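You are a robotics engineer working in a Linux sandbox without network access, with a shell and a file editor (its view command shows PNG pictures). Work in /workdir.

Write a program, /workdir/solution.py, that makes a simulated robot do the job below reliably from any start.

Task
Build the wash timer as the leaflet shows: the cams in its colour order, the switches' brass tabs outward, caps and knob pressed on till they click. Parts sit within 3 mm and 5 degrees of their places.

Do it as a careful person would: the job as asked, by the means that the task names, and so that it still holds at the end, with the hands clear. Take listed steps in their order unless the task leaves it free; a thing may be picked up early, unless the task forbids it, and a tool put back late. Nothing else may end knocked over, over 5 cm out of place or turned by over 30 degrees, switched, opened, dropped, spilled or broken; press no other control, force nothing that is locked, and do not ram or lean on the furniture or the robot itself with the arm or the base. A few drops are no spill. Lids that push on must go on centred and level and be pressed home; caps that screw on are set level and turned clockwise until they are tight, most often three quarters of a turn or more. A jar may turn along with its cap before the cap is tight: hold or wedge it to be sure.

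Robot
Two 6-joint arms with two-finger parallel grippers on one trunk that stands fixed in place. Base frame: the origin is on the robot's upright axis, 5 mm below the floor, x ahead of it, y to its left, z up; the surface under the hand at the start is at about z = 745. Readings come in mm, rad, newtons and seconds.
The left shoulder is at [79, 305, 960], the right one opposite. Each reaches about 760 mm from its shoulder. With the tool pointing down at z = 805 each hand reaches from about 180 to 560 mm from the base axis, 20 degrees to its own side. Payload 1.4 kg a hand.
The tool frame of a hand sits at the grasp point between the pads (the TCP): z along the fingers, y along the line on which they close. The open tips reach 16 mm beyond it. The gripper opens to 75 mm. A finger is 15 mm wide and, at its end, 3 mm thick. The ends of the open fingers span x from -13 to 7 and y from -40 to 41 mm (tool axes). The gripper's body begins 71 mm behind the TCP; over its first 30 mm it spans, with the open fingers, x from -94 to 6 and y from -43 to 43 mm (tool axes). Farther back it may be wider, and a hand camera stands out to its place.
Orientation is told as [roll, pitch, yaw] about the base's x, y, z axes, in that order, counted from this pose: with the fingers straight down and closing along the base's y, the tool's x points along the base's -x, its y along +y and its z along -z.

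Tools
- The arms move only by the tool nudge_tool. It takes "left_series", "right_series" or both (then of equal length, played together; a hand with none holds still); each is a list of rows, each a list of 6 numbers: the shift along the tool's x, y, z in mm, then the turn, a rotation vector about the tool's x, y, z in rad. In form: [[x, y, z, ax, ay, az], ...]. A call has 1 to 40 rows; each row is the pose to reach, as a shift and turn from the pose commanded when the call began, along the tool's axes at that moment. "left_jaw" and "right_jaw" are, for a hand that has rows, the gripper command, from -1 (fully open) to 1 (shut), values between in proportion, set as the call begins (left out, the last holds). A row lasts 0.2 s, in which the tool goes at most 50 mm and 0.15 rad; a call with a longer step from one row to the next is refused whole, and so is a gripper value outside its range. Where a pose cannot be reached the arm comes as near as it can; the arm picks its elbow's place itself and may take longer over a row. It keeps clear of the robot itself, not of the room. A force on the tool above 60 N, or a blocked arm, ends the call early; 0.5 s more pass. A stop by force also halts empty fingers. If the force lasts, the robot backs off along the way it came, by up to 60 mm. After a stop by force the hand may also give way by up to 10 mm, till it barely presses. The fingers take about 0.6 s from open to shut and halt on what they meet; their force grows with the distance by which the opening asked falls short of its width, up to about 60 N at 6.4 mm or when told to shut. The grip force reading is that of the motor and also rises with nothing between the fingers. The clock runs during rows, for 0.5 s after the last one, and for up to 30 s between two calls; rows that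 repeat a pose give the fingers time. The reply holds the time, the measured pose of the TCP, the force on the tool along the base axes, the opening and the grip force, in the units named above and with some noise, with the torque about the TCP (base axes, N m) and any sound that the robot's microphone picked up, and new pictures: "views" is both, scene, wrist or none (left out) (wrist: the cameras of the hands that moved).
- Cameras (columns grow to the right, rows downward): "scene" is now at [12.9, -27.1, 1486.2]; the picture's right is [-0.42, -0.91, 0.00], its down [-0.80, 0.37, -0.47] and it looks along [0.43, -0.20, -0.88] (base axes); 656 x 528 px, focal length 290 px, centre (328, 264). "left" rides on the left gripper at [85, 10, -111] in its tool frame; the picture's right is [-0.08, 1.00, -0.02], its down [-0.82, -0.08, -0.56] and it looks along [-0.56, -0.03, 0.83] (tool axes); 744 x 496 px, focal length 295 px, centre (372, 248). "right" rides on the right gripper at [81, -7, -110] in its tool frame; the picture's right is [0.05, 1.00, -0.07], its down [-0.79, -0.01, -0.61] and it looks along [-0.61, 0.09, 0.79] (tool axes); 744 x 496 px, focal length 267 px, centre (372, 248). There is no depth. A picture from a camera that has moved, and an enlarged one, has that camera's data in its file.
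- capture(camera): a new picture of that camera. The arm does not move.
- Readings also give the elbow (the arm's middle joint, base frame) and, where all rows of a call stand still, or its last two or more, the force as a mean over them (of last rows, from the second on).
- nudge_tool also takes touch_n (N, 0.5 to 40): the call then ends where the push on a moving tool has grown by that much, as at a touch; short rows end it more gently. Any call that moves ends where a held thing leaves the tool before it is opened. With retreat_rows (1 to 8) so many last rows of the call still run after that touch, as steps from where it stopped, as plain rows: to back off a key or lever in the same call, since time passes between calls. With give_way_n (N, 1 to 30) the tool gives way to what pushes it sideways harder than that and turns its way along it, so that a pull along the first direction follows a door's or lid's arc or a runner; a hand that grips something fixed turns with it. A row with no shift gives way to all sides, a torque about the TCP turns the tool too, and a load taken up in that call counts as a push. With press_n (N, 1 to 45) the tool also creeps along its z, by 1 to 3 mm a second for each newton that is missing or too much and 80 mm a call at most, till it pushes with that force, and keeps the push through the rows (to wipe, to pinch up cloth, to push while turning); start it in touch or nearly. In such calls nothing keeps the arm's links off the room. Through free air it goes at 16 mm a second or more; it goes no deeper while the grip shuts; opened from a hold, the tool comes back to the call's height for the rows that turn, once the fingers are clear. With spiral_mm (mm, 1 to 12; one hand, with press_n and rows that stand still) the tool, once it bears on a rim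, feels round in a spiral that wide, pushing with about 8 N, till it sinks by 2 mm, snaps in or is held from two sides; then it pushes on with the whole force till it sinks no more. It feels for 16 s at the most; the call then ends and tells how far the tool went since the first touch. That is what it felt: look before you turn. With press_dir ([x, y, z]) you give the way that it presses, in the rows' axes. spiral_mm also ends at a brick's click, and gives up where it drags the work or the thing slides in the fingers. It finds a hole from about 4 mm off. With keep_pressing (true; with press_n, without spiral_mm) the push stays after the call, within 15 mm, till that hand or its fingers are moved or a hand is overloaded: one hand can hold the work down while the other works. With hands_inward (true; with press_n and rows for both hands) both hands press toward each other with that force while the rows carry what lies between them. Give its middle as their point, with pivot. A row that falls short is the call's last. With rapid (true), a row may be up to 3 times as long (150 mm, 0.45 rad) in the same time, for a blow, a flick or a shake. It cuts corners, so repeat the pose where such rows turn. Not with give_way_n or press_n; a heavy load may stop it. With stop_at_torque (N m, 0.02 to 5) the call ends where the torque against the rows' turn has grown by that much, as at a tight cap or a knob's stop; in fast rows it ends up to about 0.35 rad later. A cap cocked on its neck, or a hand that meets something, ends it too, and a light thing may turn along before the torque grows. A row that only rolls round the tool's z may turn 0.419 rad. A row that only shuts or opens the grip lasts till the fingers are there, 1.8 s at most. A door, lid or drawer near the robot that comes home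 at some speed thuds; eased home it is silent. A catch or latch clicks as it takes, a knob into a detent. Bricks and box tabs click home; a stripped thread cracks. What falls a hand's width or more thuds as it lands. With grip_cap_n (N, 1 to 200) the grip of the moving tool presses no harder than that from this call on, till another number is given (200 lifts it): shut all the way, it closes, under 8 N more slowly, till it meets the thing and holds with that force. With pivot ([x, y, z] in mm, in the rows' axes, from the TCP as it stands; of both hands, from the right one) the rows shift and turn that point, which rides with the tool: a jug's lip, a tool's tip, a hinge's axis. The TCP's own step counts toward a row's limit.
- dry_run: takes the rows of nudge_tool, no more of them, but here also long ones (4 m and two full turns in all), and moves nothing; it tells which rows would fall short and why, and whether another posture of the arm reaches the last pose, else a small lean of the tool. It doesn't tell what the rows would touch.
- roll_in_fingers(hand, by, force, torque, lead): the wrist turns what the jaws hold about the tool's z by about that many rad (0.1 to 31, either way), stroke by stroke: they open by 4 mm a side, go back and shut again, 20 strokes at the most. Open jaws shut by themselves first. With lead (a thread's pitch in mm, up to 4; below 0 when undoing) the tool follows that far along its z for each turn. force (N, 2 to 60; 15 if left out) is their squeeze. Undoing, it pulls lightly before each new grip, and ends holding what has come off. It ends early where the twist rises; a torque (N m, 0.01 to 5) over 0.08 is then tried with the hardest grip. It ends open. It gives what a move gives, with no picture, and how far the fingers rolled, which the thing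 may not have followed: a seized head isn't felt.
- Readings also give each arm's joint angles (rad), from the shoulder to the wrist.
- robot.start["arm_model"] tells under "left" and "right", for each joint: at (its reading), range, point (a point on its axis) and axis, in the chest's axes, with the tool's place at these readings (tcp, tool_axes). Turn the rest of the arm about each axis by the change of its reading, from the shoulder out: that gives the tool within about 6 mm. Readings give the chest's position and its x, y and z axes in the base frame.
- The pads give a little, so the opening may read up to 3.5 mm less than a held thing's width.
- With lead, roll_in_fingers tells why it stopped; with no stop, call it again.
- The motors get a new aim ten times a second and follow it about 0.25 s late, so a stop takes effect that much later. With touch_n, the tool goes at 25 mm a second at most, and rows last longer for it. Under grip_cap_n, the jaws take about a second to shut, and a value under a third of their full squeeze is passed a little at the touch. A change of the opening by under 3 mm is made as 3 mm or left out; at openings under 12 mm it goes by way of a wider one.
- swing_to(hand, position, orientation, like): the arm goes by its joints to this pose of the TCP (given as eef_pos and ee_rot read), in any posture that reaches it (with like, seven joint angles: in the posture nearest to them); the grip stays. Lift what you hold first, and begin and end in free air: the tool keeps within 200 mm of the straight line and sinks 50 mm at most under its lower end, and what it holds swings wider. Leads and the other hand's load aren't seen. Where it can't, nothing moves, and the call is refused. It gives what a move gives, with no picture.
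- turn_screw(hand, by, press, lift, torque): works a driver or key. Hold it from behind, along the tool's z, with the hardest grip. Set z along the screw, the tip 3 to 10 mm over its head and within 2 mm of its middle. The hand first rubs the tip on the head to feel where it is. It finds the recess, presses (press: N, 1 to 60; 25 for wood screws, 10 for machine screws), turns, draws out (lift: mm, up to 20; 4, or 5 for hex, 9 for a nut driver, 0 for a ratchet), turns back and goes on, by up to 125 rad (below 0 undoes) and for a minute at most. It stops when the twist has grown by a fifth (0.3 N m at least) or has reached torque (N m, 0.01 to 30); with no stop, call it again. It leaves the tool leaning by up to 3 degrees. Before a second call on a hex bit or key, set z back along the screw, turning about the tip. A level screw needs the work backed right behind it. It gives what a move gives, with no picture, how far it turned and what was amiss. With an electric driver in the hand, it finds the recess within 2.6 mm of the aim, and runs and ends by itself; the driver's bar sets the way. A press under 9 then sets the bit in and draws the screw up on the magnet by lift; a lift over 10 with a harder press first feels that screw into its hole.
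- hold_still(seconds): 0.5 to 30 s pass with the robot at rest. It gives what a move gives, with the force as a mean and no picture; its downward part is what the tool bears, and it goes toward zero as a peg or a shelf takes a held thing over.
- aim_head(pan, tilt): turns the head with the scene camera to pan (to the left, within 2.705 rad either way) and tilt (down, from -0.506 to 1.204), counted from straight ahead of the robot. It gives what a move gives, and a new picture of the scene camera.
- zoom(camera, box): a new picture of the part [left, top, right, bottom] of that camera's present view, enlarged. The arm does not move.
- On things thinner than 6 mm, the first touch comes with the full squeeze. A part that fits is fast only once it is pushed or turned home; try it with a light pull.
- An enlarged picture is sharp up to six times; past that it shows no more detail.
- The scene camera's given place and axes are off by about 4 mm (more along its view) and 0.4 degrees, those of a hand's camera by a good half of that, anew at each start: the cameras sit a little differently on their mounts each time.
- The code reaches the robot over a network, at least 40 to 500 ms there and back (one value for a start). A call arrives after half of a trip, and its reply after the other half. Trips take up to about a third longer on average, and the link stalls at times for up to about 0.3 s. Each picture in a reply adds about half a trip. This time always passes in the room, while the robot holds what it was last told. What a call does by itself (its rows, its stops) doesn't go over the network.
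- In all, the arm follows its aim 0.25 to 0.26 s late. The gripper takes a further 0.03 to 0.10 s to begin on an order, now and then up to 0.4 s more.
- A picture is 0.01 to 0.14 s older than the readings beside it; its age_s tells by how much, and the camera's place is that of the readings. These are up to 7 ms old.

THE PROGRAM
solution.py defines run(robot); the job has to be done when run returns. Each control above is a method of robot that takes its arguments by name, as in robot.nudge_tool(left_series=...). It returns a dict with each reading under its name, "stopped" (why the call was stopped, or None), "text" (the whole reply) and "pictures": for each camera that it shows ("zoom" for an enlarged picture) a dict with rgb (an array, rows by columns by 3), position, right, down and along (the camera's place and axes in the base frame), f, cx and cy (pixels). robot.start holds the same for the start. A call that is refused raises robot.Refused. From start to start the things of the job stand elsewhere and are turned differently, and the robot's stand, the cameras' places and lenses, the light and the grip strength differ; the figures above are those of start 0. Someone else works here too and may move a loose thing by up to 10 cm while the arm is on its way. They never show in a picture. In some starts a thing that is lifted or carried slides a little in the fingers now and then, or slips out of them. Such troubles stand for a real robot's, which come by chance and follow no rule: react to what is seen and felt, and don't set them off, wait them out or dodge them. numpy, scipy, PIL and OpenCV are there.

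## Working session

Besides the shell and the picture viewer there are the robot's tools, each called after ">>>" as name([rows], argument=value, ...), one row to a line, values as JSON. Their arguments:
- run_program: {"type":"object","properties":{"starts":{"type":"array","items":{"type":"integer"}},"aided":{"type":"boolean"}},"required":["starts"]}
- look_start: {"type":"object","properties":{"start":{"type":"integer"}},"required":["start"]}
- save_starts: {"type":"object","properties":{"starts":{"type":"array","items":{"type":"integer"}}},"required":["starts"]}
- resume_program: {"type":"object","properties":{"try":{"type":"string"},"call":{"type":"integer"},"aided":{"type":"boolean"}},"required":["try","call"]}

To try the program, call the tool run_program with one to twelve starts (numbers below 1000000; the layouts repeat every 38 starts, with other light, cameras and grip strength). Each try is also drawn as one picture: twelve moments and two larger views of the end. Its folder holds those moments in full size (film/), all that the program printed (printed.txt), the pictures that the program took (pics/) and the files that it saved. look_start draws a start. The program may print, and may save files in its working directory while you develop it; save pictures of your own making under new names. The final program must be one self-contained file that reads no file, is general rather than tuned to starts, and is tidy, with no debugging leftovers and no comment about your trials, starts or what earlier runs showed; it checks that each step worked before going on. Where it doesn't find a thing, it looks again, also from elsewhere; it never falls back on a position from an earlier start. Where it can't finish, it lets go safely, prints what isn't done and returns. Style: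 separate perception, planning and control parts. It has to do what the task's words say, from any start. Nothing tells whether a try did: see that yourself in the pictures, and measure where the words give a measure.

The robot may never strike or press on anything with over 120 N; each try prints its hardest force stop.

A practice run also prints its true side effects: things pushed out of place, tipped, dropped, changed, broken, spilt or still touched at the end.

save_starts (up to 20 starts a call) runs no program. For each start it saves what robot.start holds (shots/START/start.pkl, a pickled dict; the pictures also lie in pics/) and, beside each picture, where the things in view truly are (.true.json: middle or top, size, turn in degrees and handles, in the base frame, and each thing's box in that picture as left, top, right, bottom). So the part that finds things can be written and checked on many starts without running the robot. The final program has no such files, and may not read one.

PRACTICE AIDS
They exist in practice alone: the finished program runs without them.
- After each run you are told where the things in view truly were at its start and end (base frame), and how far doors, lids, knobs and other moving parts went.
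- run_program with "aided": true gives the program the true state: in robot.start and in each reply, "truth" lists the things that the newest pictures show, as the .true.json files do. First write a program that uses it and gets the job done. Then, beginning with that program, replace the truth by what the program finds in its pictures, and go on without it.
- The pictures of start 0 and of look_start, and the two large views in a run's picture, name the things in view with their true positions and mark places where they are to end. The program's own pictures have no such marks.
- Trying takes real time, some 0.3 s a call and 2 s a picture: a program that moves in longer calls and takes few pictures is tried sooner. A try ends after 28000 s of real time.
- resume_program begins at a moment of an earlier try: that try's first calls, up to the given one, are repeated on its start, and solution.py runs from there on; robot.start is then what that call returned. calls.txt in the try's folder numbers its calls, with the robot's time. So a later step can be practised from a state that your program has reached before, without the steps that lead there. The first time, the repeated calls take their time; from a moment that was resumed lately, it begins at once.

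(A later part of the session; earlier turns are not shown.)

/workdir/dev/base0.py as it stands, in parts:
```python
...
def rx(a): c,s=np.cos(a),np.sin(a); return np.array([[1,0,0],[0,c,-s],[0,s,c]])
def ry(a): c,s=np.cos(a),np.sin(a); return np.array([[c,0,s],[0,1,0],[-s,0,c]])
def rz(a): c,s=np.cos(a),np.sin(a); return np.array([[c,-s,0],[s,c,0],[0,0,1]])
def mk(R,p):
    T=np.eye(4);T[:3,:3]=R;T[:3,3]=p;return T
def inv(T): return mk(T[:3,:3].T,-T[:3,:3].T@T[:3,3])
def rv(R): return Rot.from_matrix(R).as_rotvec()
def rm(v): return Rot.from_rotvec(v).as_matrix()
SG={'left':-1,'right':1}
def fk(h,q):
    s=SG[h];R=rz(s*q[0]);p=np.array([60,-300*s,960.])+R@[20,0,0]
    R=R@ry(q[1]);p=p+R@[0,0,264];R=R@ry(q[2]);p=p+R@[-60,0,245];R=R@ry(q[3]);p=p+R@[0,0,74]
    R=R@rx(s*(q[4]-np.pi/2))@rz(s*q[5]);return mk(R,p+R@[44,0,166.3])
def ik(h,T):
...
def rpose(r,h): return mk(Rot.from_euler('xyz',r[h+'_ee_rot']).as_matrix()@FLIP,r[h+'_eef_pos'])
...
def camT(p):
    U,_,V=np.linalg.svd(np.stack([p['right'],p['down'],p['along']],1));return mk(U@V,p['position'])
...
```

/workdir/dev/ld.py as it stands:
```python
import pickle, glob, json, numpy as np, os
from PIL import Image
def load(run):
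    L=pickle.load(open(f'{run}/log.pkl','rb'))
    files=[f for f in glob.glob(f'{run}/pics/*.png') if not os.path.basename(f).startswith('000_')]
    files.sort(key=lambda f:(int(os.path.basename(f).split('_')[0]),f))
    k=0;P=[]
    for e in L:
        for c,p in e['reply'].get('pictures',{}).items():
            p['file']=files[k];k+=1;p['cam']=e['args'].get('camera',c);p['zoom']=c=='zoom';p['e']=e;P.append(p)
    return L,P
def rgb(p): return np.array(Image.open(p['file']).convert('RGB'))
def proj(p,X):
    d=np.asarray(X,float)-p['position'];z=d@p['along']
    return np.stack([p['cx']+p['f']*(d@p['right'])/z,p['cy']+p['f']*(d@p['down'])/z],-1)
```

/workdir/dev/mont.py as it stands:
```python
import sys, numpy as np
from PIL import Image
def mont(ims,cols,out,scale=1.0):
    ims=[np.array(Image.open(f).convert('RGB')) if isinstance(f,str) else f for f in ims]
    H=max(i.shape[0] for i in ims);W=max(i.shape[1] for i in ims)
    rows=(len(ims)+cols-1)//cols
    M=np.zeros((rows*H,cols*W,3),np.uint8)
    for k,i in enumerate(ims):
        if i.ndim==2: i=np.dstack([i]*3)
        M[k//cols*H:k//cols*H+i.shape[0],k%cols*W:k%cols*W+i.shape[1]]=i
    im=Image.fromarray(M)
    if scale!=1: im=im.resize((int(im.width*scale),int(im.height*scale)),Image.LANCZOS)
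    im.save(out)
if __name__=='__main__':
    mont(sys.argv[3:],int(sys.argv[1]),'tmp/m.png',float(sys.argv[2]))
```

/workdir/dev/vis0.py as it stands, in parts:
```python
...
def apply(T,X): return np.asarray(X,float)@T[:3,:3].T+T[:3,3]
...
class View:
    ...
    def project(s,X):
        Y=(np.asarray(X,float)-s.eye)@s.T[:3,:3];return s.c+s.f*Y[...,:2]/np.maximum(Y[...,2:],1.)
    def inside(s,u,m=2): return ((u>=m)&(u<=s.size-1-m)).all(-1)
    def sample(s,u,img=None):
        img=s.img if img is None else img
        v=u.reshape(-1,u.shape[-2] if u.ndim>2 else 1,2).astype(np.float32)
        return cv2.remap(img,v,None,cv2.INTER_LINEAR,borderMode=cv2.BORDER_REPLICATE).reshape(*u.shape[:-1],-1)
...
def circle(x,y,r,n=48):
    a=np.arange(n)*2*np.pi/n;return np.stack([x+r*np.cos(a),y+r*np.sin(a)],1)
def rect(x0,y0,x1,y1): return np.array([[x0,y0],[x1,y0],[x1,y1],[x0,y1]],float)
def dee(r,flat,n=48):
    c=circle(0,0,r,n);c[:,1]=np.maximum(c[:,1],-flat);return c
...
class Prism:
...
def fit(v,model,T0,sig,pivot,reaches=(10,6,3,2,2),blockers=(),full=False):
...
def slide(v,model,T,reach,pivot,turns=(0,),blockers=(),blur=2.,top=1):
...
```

View /workdir/tmp/m1.png

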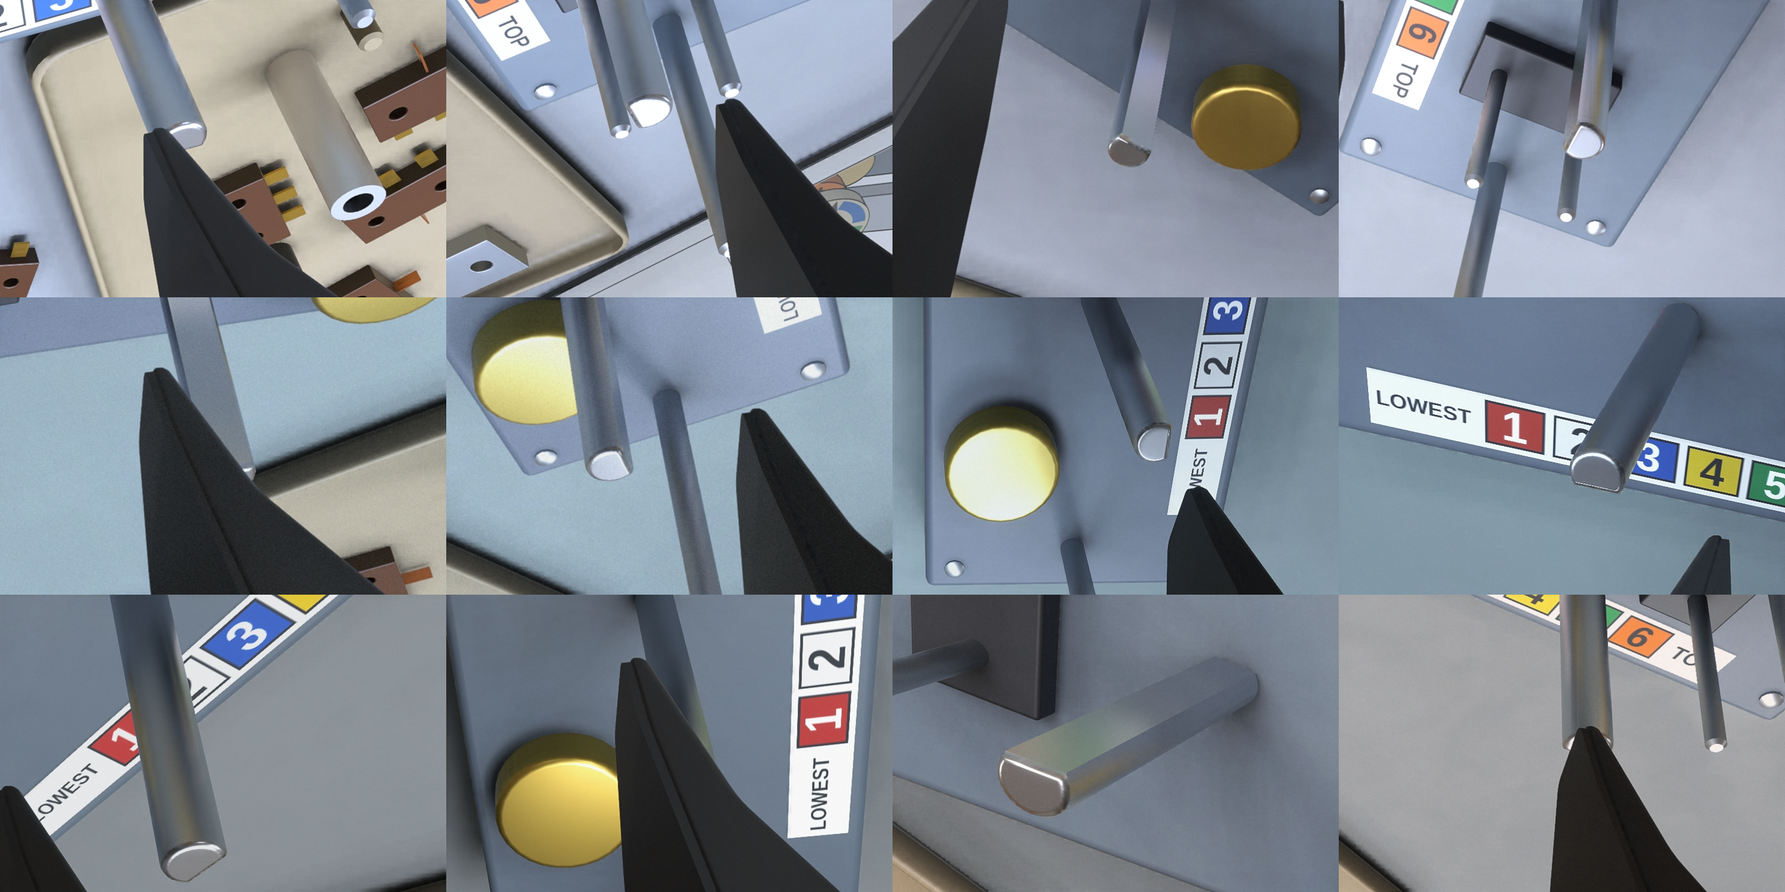

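View /workdir/tmp/m2.png

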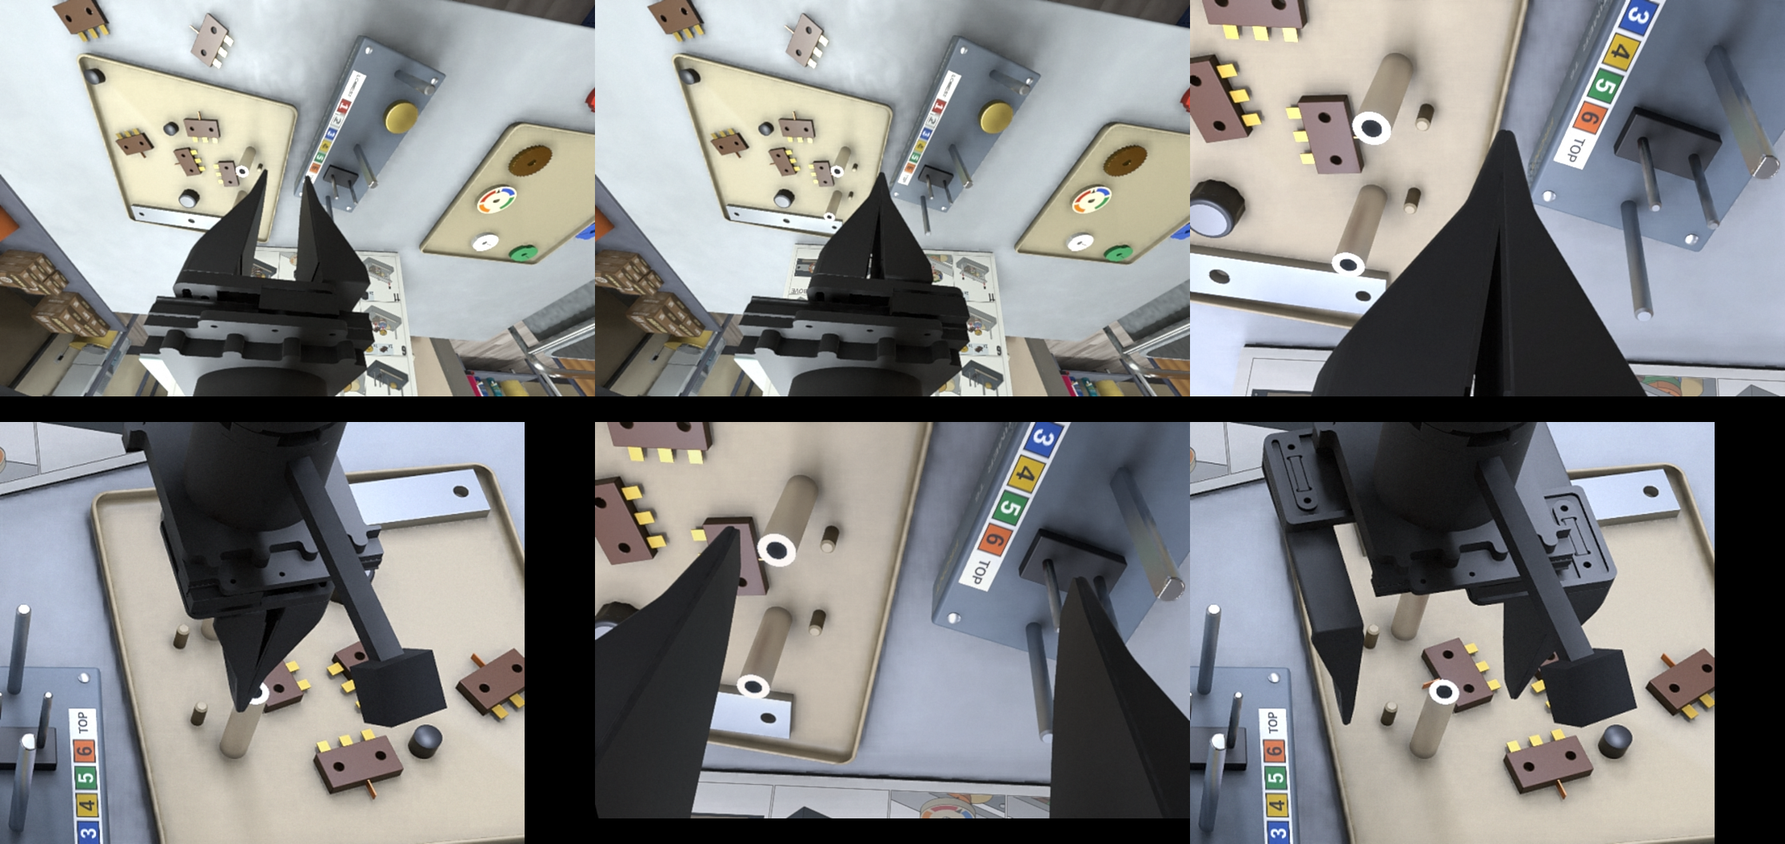

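View /workdir/tmp/m3.png

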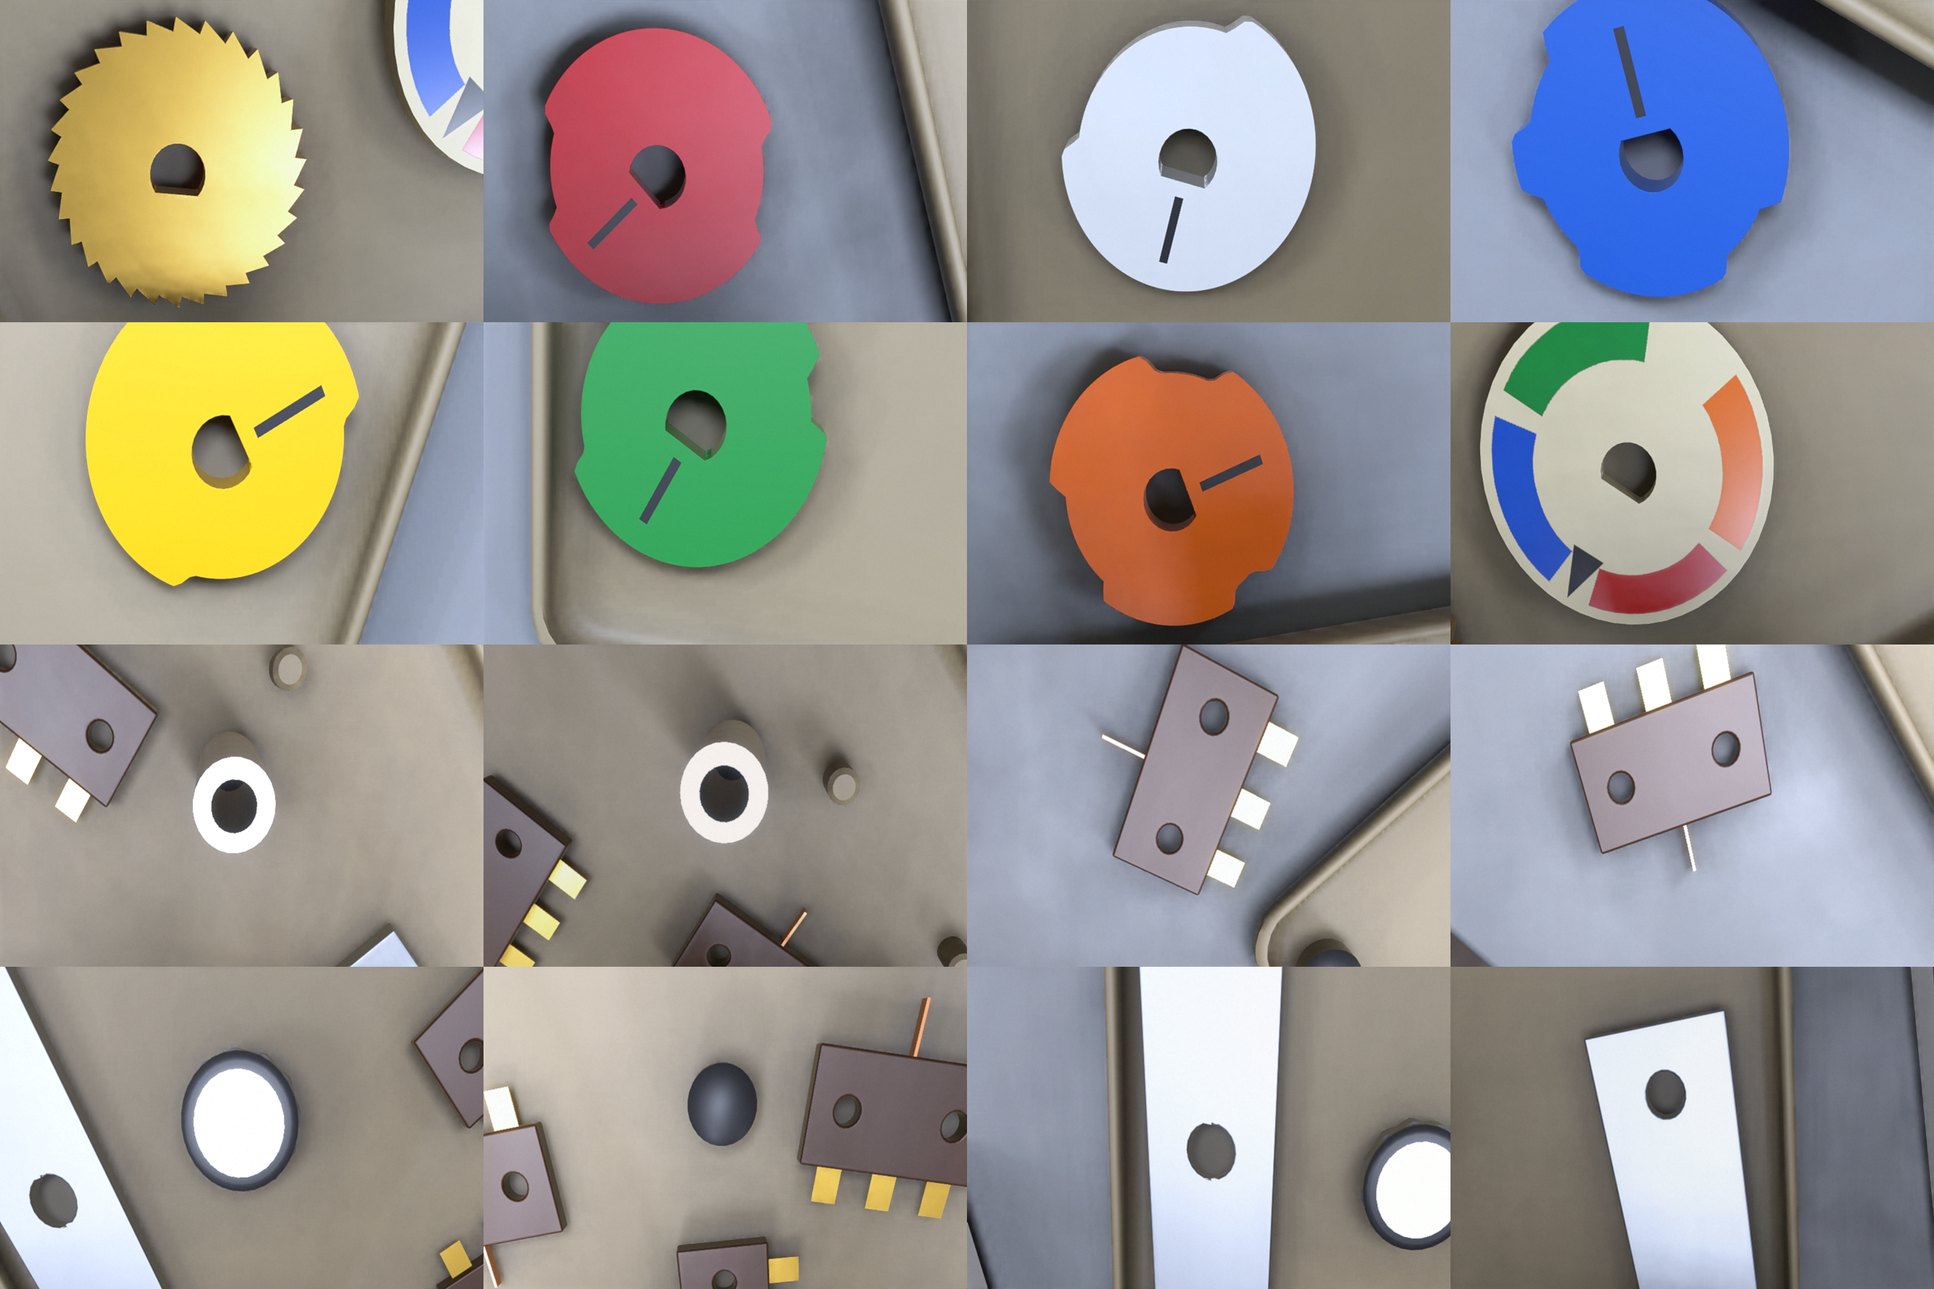

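```bash
cd /workdir && cat > dev/a0.py <<'EOF'
import sys; sys.path.insert(0,'dev')
from base0 import *
from scipy.optimize import least_squares
D=pickle.load(open('tmp/poses.pkl','rb'))
def frames(h,q):
    s=SG[h];R=rz(s*q[0]);o=np.array([60,-300*s,960.]);O=[o];A=[np.array([0,0,s])];p=o+R@[20,0,0]
    O.append(p);A.append(R[:,1]);R=R@ry(q[1]);p=p+R@[0,0,264];O.append(p);A.append(R[:,1]);R=R@ry(q[2]);p=p+R@[-60,0,245];O.append(p);A.append(R[:,1]);R=R@ry(q[3]);p=p+R@[0,0,74]
    O.append(p);A.append(s*R[:,0]);R=R@rx(s*(q[4]-np.pi/2));O.append(p);A.append(s*R[:,2]);R=R@rz(s*q[5])
    return np.array(O),np.array(A),mk(R,p+R@[44,0,166.3])
def grav(h,q):
    O,A,T=frames(h,q);ms=[(1,1.47,(O[1]+O[2])/2),(2,.98,(O[2]+O[3])/2),(3,.47,(O[3]+O[4])/2),(4,.4,O[4]),(5,.7,O[5]+T[:3,2]*75)]
    return np.array([sum(np.cross(c-O[j],[0,0,-9.81e-3*m])@A[j] for k,m,c in ms if k>=j) for j in range(6)])
if __name__=='__main__':
  for a,b in zip(D,D[1:]):
    if b['zoom'] and b['n']==a['n']+1 and a['s']==2: print('wide-zoom',b['Tt'][:3,3]-a['Tt'][:3,3],np.degrees(rv(b['Tt'][:3,:3]@a['Tt'][:3,:3].T)))
  for s in (2,9,10):
    for h in SG:
        E=[d for d in D if d['s']==s and d['h']==h and not d['zoom']]
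        Q=[ik(h,d['Tr']) for d in E];Gv=[grav(h,q) for q in Q];Sg=[np.clip((ik(h,d['cmd'])-q)/.007,-1,1) for d,q in zip(E,Q)]
        def res(x,mode):
            out=[]
            for d,q,g,sg in zip(E,Q,Gv,Sg):
                dq=x[:6].copy()
                if mode>=1: dq+=x[12:18]*g
                if mode>=2: dq+=x[18:24]*sg
                T=fk(h,q+dq)@mk(rm(x[9:12]),x[6:9]);Tt=d['Tt'].copy();c=d['G'][:3,3];Tt=mk(rz(x[27]),c-rz(x[27])@c+x[24:27])@Tt
                out.append(np.r_[T[:3,3]-Tt[:3,3],np.degrees(rv(T[:3,:3]@Tt[:3,:3].T))*2])
            return np.r_[np.ravel(out),.3*x/np.r_[[.05]*6,[2]*3,[.005]*3,[.02]*6,[.01]*6,[.3]*3,.005]]
        for mode in (0,1,2):
            r=least_squares(res,np.zeros(28),args=(mode,));x=r.x;e=r.fun[:len(E)*6].reshape(-1,6)
            print(s,h,mode,len(E),'rms',e.std(0)/[1,1,1,2,2,2],'off',np.degrees(x[:6]),'cam',x[6:9],*(['g',np.degrees(x[13:17])] if mode else []),*(['b',np.degrees(x[18:24])] if mode>1 else []))
EOF
python3 dev/a0.py
```

```text
wide-zoom [-0.2   0.18 -0.51] [-0.05 -0.09  0.03]
wide-zoom [-0.3   0.21 -0.69] [-0.12 -0.13  0.04]
wide-zoom [-0.03  0.54 -0.56] [-0.21 -0.06 -0.02]
wide-zoom [ 0.07  0.36 -0.23] [-0.12 -0.03 -0.06]
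wide-zoom [-1.07  0.94  1.5 ] [-0.43 -0.4  -0.08]
wide-zoom [-0.48  0.36  0.19] [-0.16 -0.15 -0.03]
wide-zoom [-0.1   0.03  0.05] [-0.01 -0.04  0.02]
wide-zoom [ 0.43 -0.25  1.03] [0.12 0.3  0.02]
2 left 0 14 rms [1.03 0.72 0.86 0.14 0.11 0.2 ] off [ 1.43  0.22  0.01 -0.52  3.64 -0.21] cam [-0.48  3.08 -0.61]
2 left 1 14 rms [1.   0.75 0.86 0.13 0.12 0.2 ] off [ 1.43  0.46  0.43 -0.58  3.67 -0.2 ] cam [-0.46  2.87 -0.29] g [-0.02 -0.11  0.52 -0.06]
2 left 2 14 rms [0.19 0.4  0.61 0.12 0.05 0.1 ] off [ 1.41  0.21  1.69 -0.7   3.73 -0.28] cam [-1.02  2.97 -3.16] g [ 0.05 -0.37  0.52  1.37] b [-0.22 -0.07  0.07  0.   -0.08 -0.14]
2 right 0 14 rms [0.7  0.92 1.07 0.3  0.16 0.24] off [ 0.67 -0.61  1.33 -1.13  1.7   3.11] cam [-2.95 -1.81  1.92]
2 right 1 14 rms [0.66 0.94 1.05 0.29 0.16 0.24] off [ 0.67 -0.45 -0.95 -1.3   1.68  3.12] cam [-2.96 -1.84  1.35] g [-0.02  0.49 -0.01  0.98]
2 right 2 14 rms [0.48 0.46 1.01 0.25 0.18 0.08] off [ 0.63 -0.55 -2.5  -0.7   1.89  3.05] cam [-2.94 -2.15  3.67] g [ 0.    0.66 -0.03 -0.27] b [-0.18 -0.05  0.01 -0.09 -0.22 -0.06]
9 left 0 14 rms [1.12 0.88 1.08 0.19 0.12 0.22] off [-0.1   1.55 -1.17  1.71  1.57 -2.96] cam [-1.53 -0.58 -0.56]
9 left 1 14 rms [1.   0.86 1.04 0.19 0.13 0.22] off [-0.15  2.16 -4.26  1.71  1.55 -3.06] cam [-1.16 -0.86 -1.17] g [-0.03  0.5   0.11 -1.97]
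9 left 2 14 rms [0.46 0.5  0.56 0.11 0.12 0.1 ] off [-0.14  2.03 -0.73  1.61  1.65 -3.12] cam [-1.8  -0.84 -4.25] g [ 0.03 -0.21  0.57 -0.2 ] b [-0.24 -0.09  0.08 -0.04 -0.18 -0.12]
9 right 0 14 rms [1.2  1.52 1.16 0.17 0.18 0.25] off [-0.49  0.89 -0.72  2.01  0.07 -1.02] cam [-2.59 -3.17  1.38]
9 right 1 14 rms [1.13 1.6  0.99 0.2  0.18 0.25] off [-0.49  2.15 -3.29  2.27  0.08 -1.03] cam [-2.47 -3.15  2.08] g [-0.11  0.4   0.47 -0.86]
9 right 2 14 rms [0.56 0.74 0.82 0.17 0.21 0.11] off [-0.42  2.19 -3.    2.02  0.15 -1.14] cam [-2.57 -3.58  0.06] g [-0.07  0.31  0.41 -0.75] b [-0.32 -0.07  0.08 -0.09 -0.15 -0.11]
10 left 0 13 rms [0.76 1.34 1.33 0.2  0.2  0.25] off [ 0.16  1.79 -1.4   2.77  3.26  3.49] cam [-3.21  2.74  1.54]
10 left 1 13 rms [0.73 1.39 0.64 0.21 0.24 0.25] off [ 0.15  5.2  -2.91  3.14  3.23  3.45] cam [-3.29  2.77  0.84] g [-0.26  0.1   0.16 -0.91]
10 left 2 13 rms [0.43 0.56 0.26 0.18 0.15 0.13] off [ 0.05  4.56 -4.24  3.22  3.23  2.26] cam [-4.72  2.61 -0.79] g [-0.16  0.3   0.09  0.71] b [-0.25  0.07  0.32  0.14 -0.04 -0.08]
10 right 0 14 rms [0.95 1.22 0.89 0.13 0.24 0.23] off [-0.83  0.86 -0.15  1.03 -0.31  1.24] cam [-1.16  1.5  -1.87]
10 right 1 14 rms [1.02 1.12 0.73 0.16 0.24 0.23] off [-0.8   2.44  0.86  0.85 -0.3   1.3 ] cam [-1.03  1.53 -3.64] g [-0.12 -0.23  0.42 -2.19]
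10 right 2 14 rms [0.42 0.52 0.55 0.17 0.17 0.04] off [-0.8   2.01 -2.19  1.35 -0.22  1.11] cam [-2.08  1.93 -2.58] g [-0.06  0.25  0.71 -0.13] b [-0.23 -0.08  0.01 -0.09 -0.14 -0.09]
```

```bash
cd /workdir
cat > dev/p0.py <<'EOF'
import sys; sys.path.insert(0,'dev')
from ld import *; from a0 import *; from mont import mont
exec(open('dev/vis0.py').read())
ims=[];PR={}
for s in (2,9,10):
  L,P=load(f'runs/005_start{s}');tr=P[0]['e']['reply']['truth'];z0=tr[0]['foot_top_z'][0]
  for h in SG:
    E=[d for d in D if d['s']==s and d['h']==h and not d['zoom']]
    mod=lambda x,T:fk(h,ik(h,T)+x[:6])@mk(rm(x[9:12]),x[6:9])
    def res(x): return np.r_[np.ravel([np.r_[(T:=mod(x,d['Tr']))[:3,3]-d['Tt'][:3,3],200*rv(T[:3,:3]@d['Tt'][:3,:3].T)] for d in E]),x[9:]*100,x[6:9]*.3]
    x=least_squares(res,np.zeros(12)).x
    for p in P:
        if p['cam']!=h or 'at' not in p['e']: continue
        X=p['e']['at'];t=min(tr,key=lambda t:np.linalg.norm(t['centre']-X))
        name,yaw,z=(t['name'],t['yaw'],t['foot_top_z'][1]) if np.linalg.norm(t['centre']-X)<1 else ('x',0,X[2])
        if s!=2 and 'cam' not in name and 'rat' not in name: continue
        p['rgb']=rgb(p);Tr=rpose(p['e']['last'],h);v=View(p,mod(x,Tr)@inv(Tr)@camT(p))
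        a,b=np.meshgrid(np.arange(-30,30,1/8),np.arange(30,-30,-1/8));G=mk(rz(np.radians(yaw)),[X[0],X[1],z])
        if 'cam' in name:
            m=[Prism('h',dee(5.3,3.3),0,0,40),Prism('l',rect(-.8,-17,.8,-7),0,0,30),Prism('o',circle(0,0,22,90),0,0,120),Prism('o',circle(0,0,19,90),0,0,60,top=.2)]
            G=max([fit(v,m,T,[5,5,3,.003,.003,.1],G[:3,3]) for T in slide(v,m,G,30,G[:3,3],np.arange(4)*np.pi/2,top=2,blur=3)],key=lambda r:r[1])[0]
            an=np.radians(np.arange(360));rr=np.arange(17.6,24,.05)
            pr=v.sample(v.project(apply(G,np.stack([np.cos(an)[:,None]*rr,np.sin(an)[:,None]*rr,0*an[:,None]*rr],-1))))
            r=rr[2:-2][np.linalg.norm(pr[:,4:]-pr[:,:-4],axis=2).argmax(1)];r[~v.inside(v.project(apply(G,np.c_[23*np.cos(an),23*np.sin(an),0*an])))]=np.nan
            PR.setdefault(name,[]).append(r)
            if s==2: print(name,'yaw diff',np.degrees(rv(G[:3,:3]))[2]-yaw)
        J=v.sample(v.project(apply(G,np.stack([a,b,a*0],-1)))).astype(np.uint8)
        J[::40,::4]=[255,0,255];J[::4,::40]=[255,0,255]
        if s==2: ims.append(J)
mont([ims[i] for i in (0,1,7,8,10,12,13,15)],4,'tmp/m.png')
import warnings;warnings.simplefilter('ignore')
for k,R in PR.items():
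    r=np.nanmedian(R,0);lo=r<20.6;ed=np.nonzero(lo!=np.roll(lo,1))[0]
    print(k,len(R),[(int(e),'dn' if lo[e] else 'up') for e in ed],np.nanmedian(r[lo]),np.nanmedian(r[~lo]),np.isnan(r).sum(),r[ed[0]-4:ed[0]+4])
EOF
python3 dev/p0.py
```

```text
red cam yaw diff -0.44944367939393715
white cam yaw diff 0.1494165538376251
blue cam yaw diff -0.6355059368844991
yellow cam yaw diff -0.772520204706808
green cam yaw diff -1.1471046913803207
orange cam yaw diff -0.2574412880710639
red cam 3 [(0, 'up'), (20, 'dn'), (68, 'up'), (78, 'dn'), (79, 'up'), (81, 'dn'), (83, 'up'), (84, 'dn'), (85, 'up'), (116, 'dn'), (117, 'up'), (127, 'dn'), (128, 'up'), (135, 'dn'), (136, 'up'), (141, 'dn'), (143, 'up'), (145, 'dn'), (147, 'up'), (148, 'dn'), (149, 'up'), (152, 'dn'), (153, 'up'), (154, 'dn'), (155, 'up'), (156, 'dn'), (158, 'up'), (184, 'dn'), (185, 'up'), (187, 'dn'), (192, 'up'), (194, 'dn'), (197, 'up'), (199, 'dn'), (200, 'up'), (201, 'dn'), (202, 'up'), (203, 'dn'), (213, 'up'), (214, 'dn'), (215, 'up'), (218, 'dn'), (221, 'up'), (223, 'dn'), (237, 'up'), (239, 'dn'), (240, 'up'), (242, 'dn'), (243, 'up'), (244, 'dn'), (246, 'up'), (260, 'dn'), (261, 'up'), (268, 'dn'), (269, 'up'), (270, 'dn'), (271, 'up'), (278, 'dn'), (279, 'up'), (283, 'dn'), (284, 'up'), (290, 'dn'), (291, 'up'), (296, 'dn'), (297, 'up'), (298, 'dn'), (299, 'up'), (302, 'dn'), (304, 'up'), (330, 'dn'), (332, 'up'), (336, 'dn'), (338, 'up'), (339, 'dn'), (341, 'up'), (346, 'dn'), (347, 'up'), (349, 'dn'), (350, 'up'), (359, 'dn')] 19.262500000000024 22.000000000000064 0 []
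white cam 3 [(34, 'dn'), (35, 'up'), (36, 'dn'), (38, 'up'), (42, 'dn'), (43, 'up'), (67, 'dn'), (68, 'up'), (70, 'dn'), (71, 'up'), (72, 'dn'), (73, 'up'), (75, 'dn'), (76, 'up'), (78, 'dn'), (79, 'up'), (110, 'dn'), (114, 'up'), (128, 'dn'), (178, 'up'), (207, 'dn'), (208, 'up'), (226, 'dn'), (227, 'up'), (228, 'dn'), (229, 'up'), (230, 'dn'), (233, 'up'), (235, 'dn'), (238, 'up'), (239, 'dn'), (240, 'up'), (244, 'dn'), (257, 'up'), (259, 'dn'), (276, 'up'), (287, 'dn'), (288, 'up'), (290, 'dn'), (292, 'up'), (294, 'dn'), (298, 'up'), (299, 'dn'), (301, 'up'), (304, 'dn'), (305, 'up'), (306, 'dn'), (309, 'up'), (311, 'dn'), (312, 'up'), (316, 'dn'), (317, 'up'), (318, 'dn'), (319, 'up'), (322, 'dn'), (323, 'up'), (325, 'dn'), (328, 'up')] 19.300000000000026 21.950000000000063 0 [21.95 23.4  21.95 21.95 18.6  22.35 19.25 19.05]
blue cam 3 [(4, 'dn'), (5, 'up'), (8, 'dn'), (15, 'up'), (16, 'dn'), (18, 'up'), (21, 'dn'), (28, 'up'), (30, 'dn'), (37, 'up'), (47, 'dn'), (51, 'up'), (68, 'dn'), (69, 'up'), (70, 'dn'), (72, 'up'), (74, 'dn'), (75, 'up'), (109, 'dn'), (148, 'up'), (261, 'dn'), (263, 'up'), (265, 'dn'), (267, 'up'), (271, 'dn'), (272, 'up'), (277, 'dn'), (278, 'up'), (280, 'dn'), (284, 'up'), (285, 'dn'), (290, 'up'), (303, 'dn'), (336, 'up'), (337, 'dn'), (338, 'up')] 19.82500000000003 21.525000000000055 0 [23.25 21.5  21.05 22.   20.15 20.95 20.7  20.7 ]
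yellow cam 3 [(4, 'dn'), (22, 'up'), (130, 'dn'), (133, 'up'), (142, 'dn'), (145, 'up'), (189, 'dn'), (211, 'up'), (237, 'dn'), (239, 'up'), (240, 'dn'), (242, 'up'), (243, 'dn'), (244, 'up'), (246, 'dn'), (247, 'up'), (248, 'dn'), (250, 'up'), (251, 'dn'), (254, 'up'), (256, 'dn'), (258, 'up'), (288, 'dn'), (290, 'up'), (292, 'dn'), (293, 'up'), (294, 'dn'), (298, 'up'), (299, 'dn'), (301, 'up'), (303, 'dn'), (304, 'up'), (305, 'dn'), (307, 'up'), (309, 'dn'), (311, 'up'), (312, 'dn'), (315, 'up'), (317, 'dn'), (321, 'up'), (322, 'dn'), (324, 'up'), (325, 'dn'), (330, 'up'), (331, 'dn'), (332, 'up'), (333, 'dn'), (342, 'up'), (343, 'dn'), (346, 'up')] 19.82500000000003 21.250000000000053 0 [20.8  20.75 20.68 20.6  20.53 20.45 20.38 20.3 ]
green cam 3 [(35, 'dn'), (58, 'up'), (164, 'dn'), (227, 'up')] 19.300000000000026 22.050000000000065 0 [21.75 21.35 21.05 20.68 19.8  19.33 19.15 19.1 ]
orange cam 3 [(64, 'dn'), (118, 'up'), (194, 'dn'), (213, 'up'), (314, 'dn'), (348, 'up')] 19.150000000000023 22.000000000000064 0 [22.   21.75 21.25 20.8  20.35 19.9  19.35 19.2 ]
```

View /workdir/tmp/m.png

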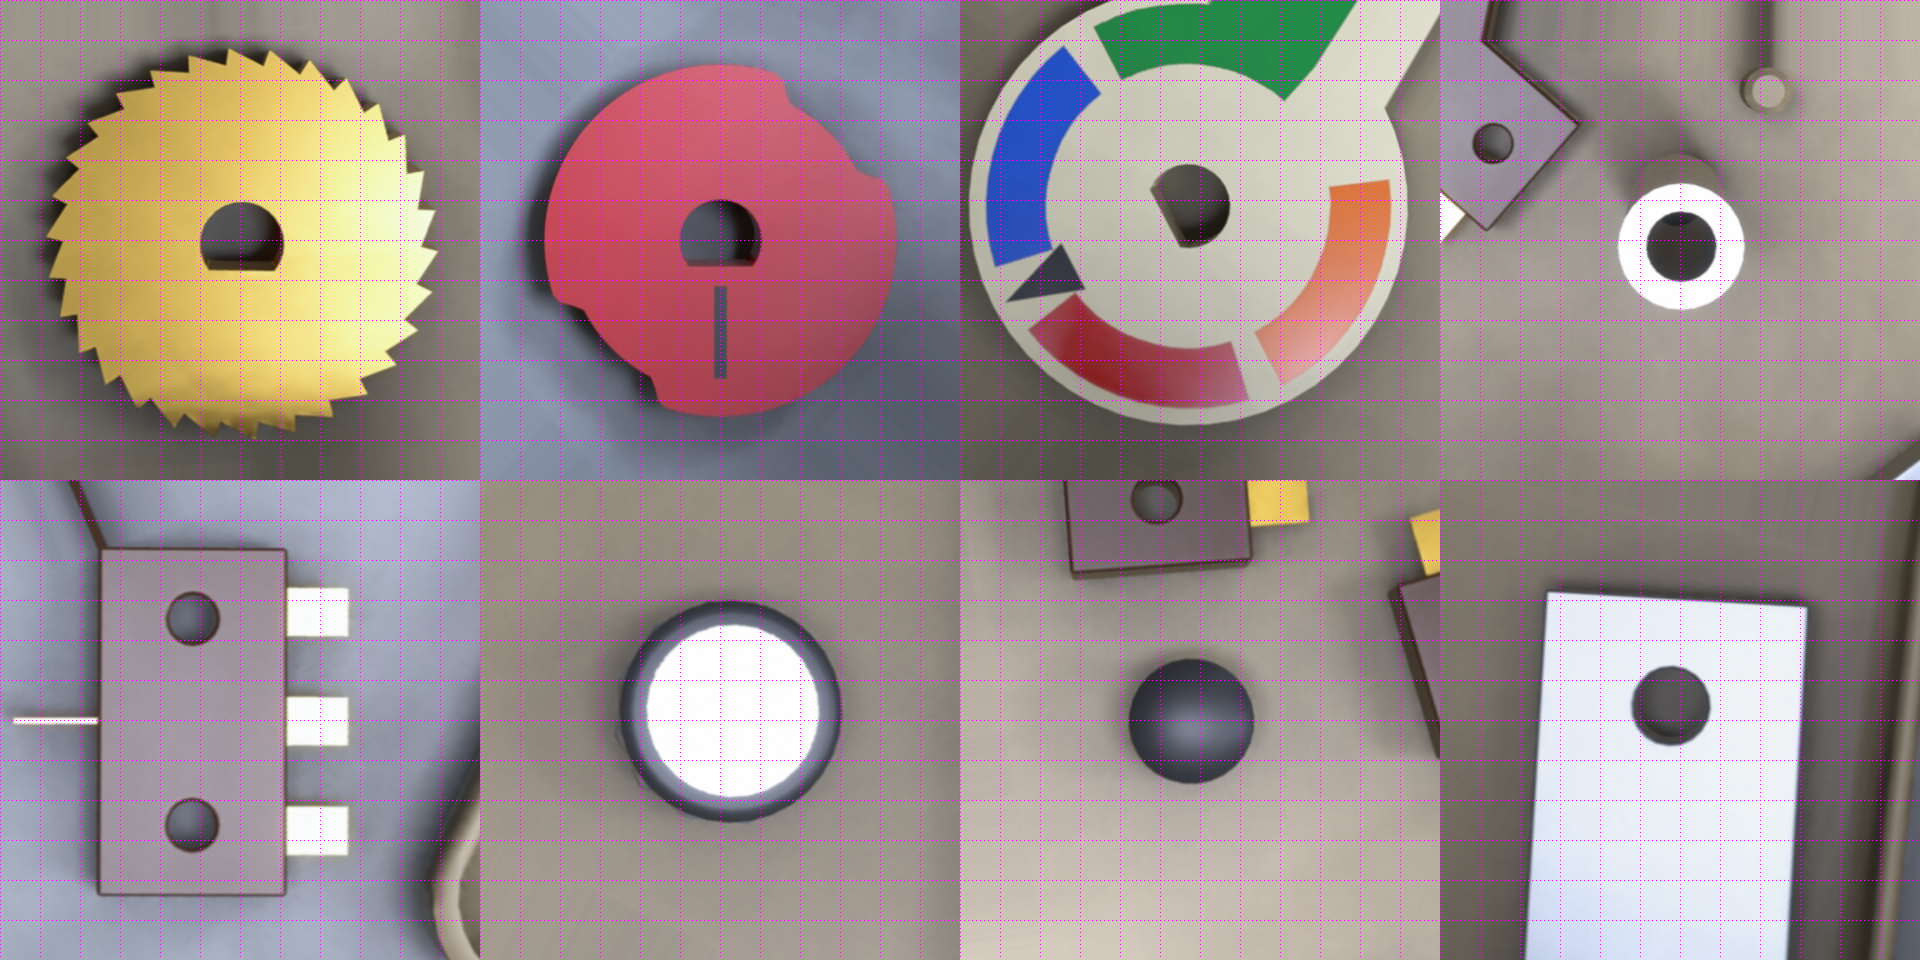

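```bash
cd /workdir
python3 - <<'EOF'
import re
s=open('dev/p0.py').read()
s=s.replace("G=max([fit(v,m,T,[5,5,3,.003,.003,.1],G[:3,3]) for T in slide(v,m,G,30,G[:3,3],np.arange(4)*np.pi/2,top=2,blur=3)],key=lambda r:r[1])[0]",
"G,sc=max([fit(v,m,T,[5,5,3,.003,.003,.1],G[:3,3]) for T in slide(v,m,G,30,G[:3,3],(0,),top=2,blur=3)],key=lambda r:r[1])\n            if sc<.4: print('skip',s,name,sc);continue")
s=s.replace("dee(5.3,3.3)","dee(5.15,3.15)").replace("rect(-.8,-17,.8,-7)","rect(-.8,-17.3,.8,-5.8)")
s=s[:s.index("mont([ims")]+'''
from scipy.ndimage import median_filter
for k,R in PR.items():
  for r in R:
    lo=median_filter(np.where(np.isnan(r),2,r<20.6),5,mode='wrap');ed=np.nonzero(lo!=np.roll(lo,1))[0]
    print(k,' '.join('%d%s'%(e,'^v?'[int(lo[e])]) for e in ed))
'''
open('dev/p1.py','w').write(s.replace("if s==2: print(name","if 0: print(name"))
EOF
python3 dev/p1.py
```

```text
skip 2 blue cam 0.2065217391304348
skip 9 red cam 0.15544554455445544
skip 9 white cam 0.24257425742574257
skip 9 yellow cam 0.1613861386138614
skip 10 red cam 0.07403189066059226
skip 10 white cam 0.10109890109890109
skip 10 blue cam 0.049338146811070994
skip 10 yellow cam 0.0423728813559322
skip 10 green cam 0.24193548387096778
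red cam 23v 67^ 203v 248^
white cam 84v 91? 119v 187^
yellow cam 16^ 134v 258^ 287?
green cam 35v 58^ 71? 178v 228^
green cam 34v 57^ 164v 228^ 304? 337^
orange cam 64v 118^ 194v 213^ 314v 348^
orange cam 63v 117^ 193v 212^ 256? 342v 348^
orange cam 63v 117^ 157? 248^ 313v 348^
blue cam 4v 12? 134v 147^ 303v 338^
```

```bash
cd /workdir && cat > dev/p2.py <<'EOF'
import sys; sys.path.insert(0,'dev')
from ld import *; from base0 import *; from mont import mont
exec(open('dev/vis0.py').read())
N={'red':[(23.5,67.5),(203.5,247.5)],'white':[(83.5,187.5)],'yellow':[(133.5,257.5)],'green':[(34,57.5),(163.5,227.5)],'orange':[(63.5,117.5),(193.5,212.5),(313.5,347.5)],'blue':[(3.5,37.5),(113.5,147.5),(303.5,337.5)]}
def outline(n):
    a=np.arange(0,360,1.);r=22+0*a
    for lo,hi in n: r-=2.8*np.clip(((hi-lo)/2-np.abs((a-(lo+hi)/2+180)%360-180))/6+.5,0,1)
    return np.stack([r*np.cos(np.radians(a)),r*np.sin(np.radians(a))],1)
A={}
for s in (1,2,3,4,5,8):
    L,P=load(f'runs/004_start{s}');p=P[2];p['rgb']=rgb(p);v=View(p)
    for t in p['e']['reply']['truth']:
        if 'cam' not in t['name']: continue
        k=t['name'].split()[0];G=mk(rz(np.radians(t['yaw'])),[*t['centre'][:2],t['foot_top_z'][1]])
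        m=[Prism('h',dee(5.15,3.15),0,0,30),Prism('l',rect(-.8,-17.3,.8,-5.8),0,0,20),Prism('o',outline(N[k]),0,0,120)]
        G,sc=fit(v,m,slide(v,m,G,20,G[:3,3],blur=1.)[0],[5,5,.1,.001,.001,.1],G[:3,3],reaches=(4,3,2,2))
        an=np.radians(np.arange(0,360,.25));rr=np.arange(24,16,-.08)
        pr=v.sample(v.project(apply(G,np.stack([np.cos(an)*rr[:,None],np.sin(an)*rr[:,None],0*an*rr[:,None]],-1))))
        A.setdefault(k,[]).append(pr)
ims=[]
for k in A:
    J=np.mean(A[k],0).astype(np.uint8);J[::4,::40]=0;J[:,::360]=0
    r=np.linalg.norm(outline(N[k]),axis=1)
    for i in range(360): J[int((24-r[i])/.08),i*4]=[255,0,255]
    ims.append(J)
mont(ims,1,'tmp/m.png')
EOF
python3 dev/p2.py
```

```text
(no output)
```

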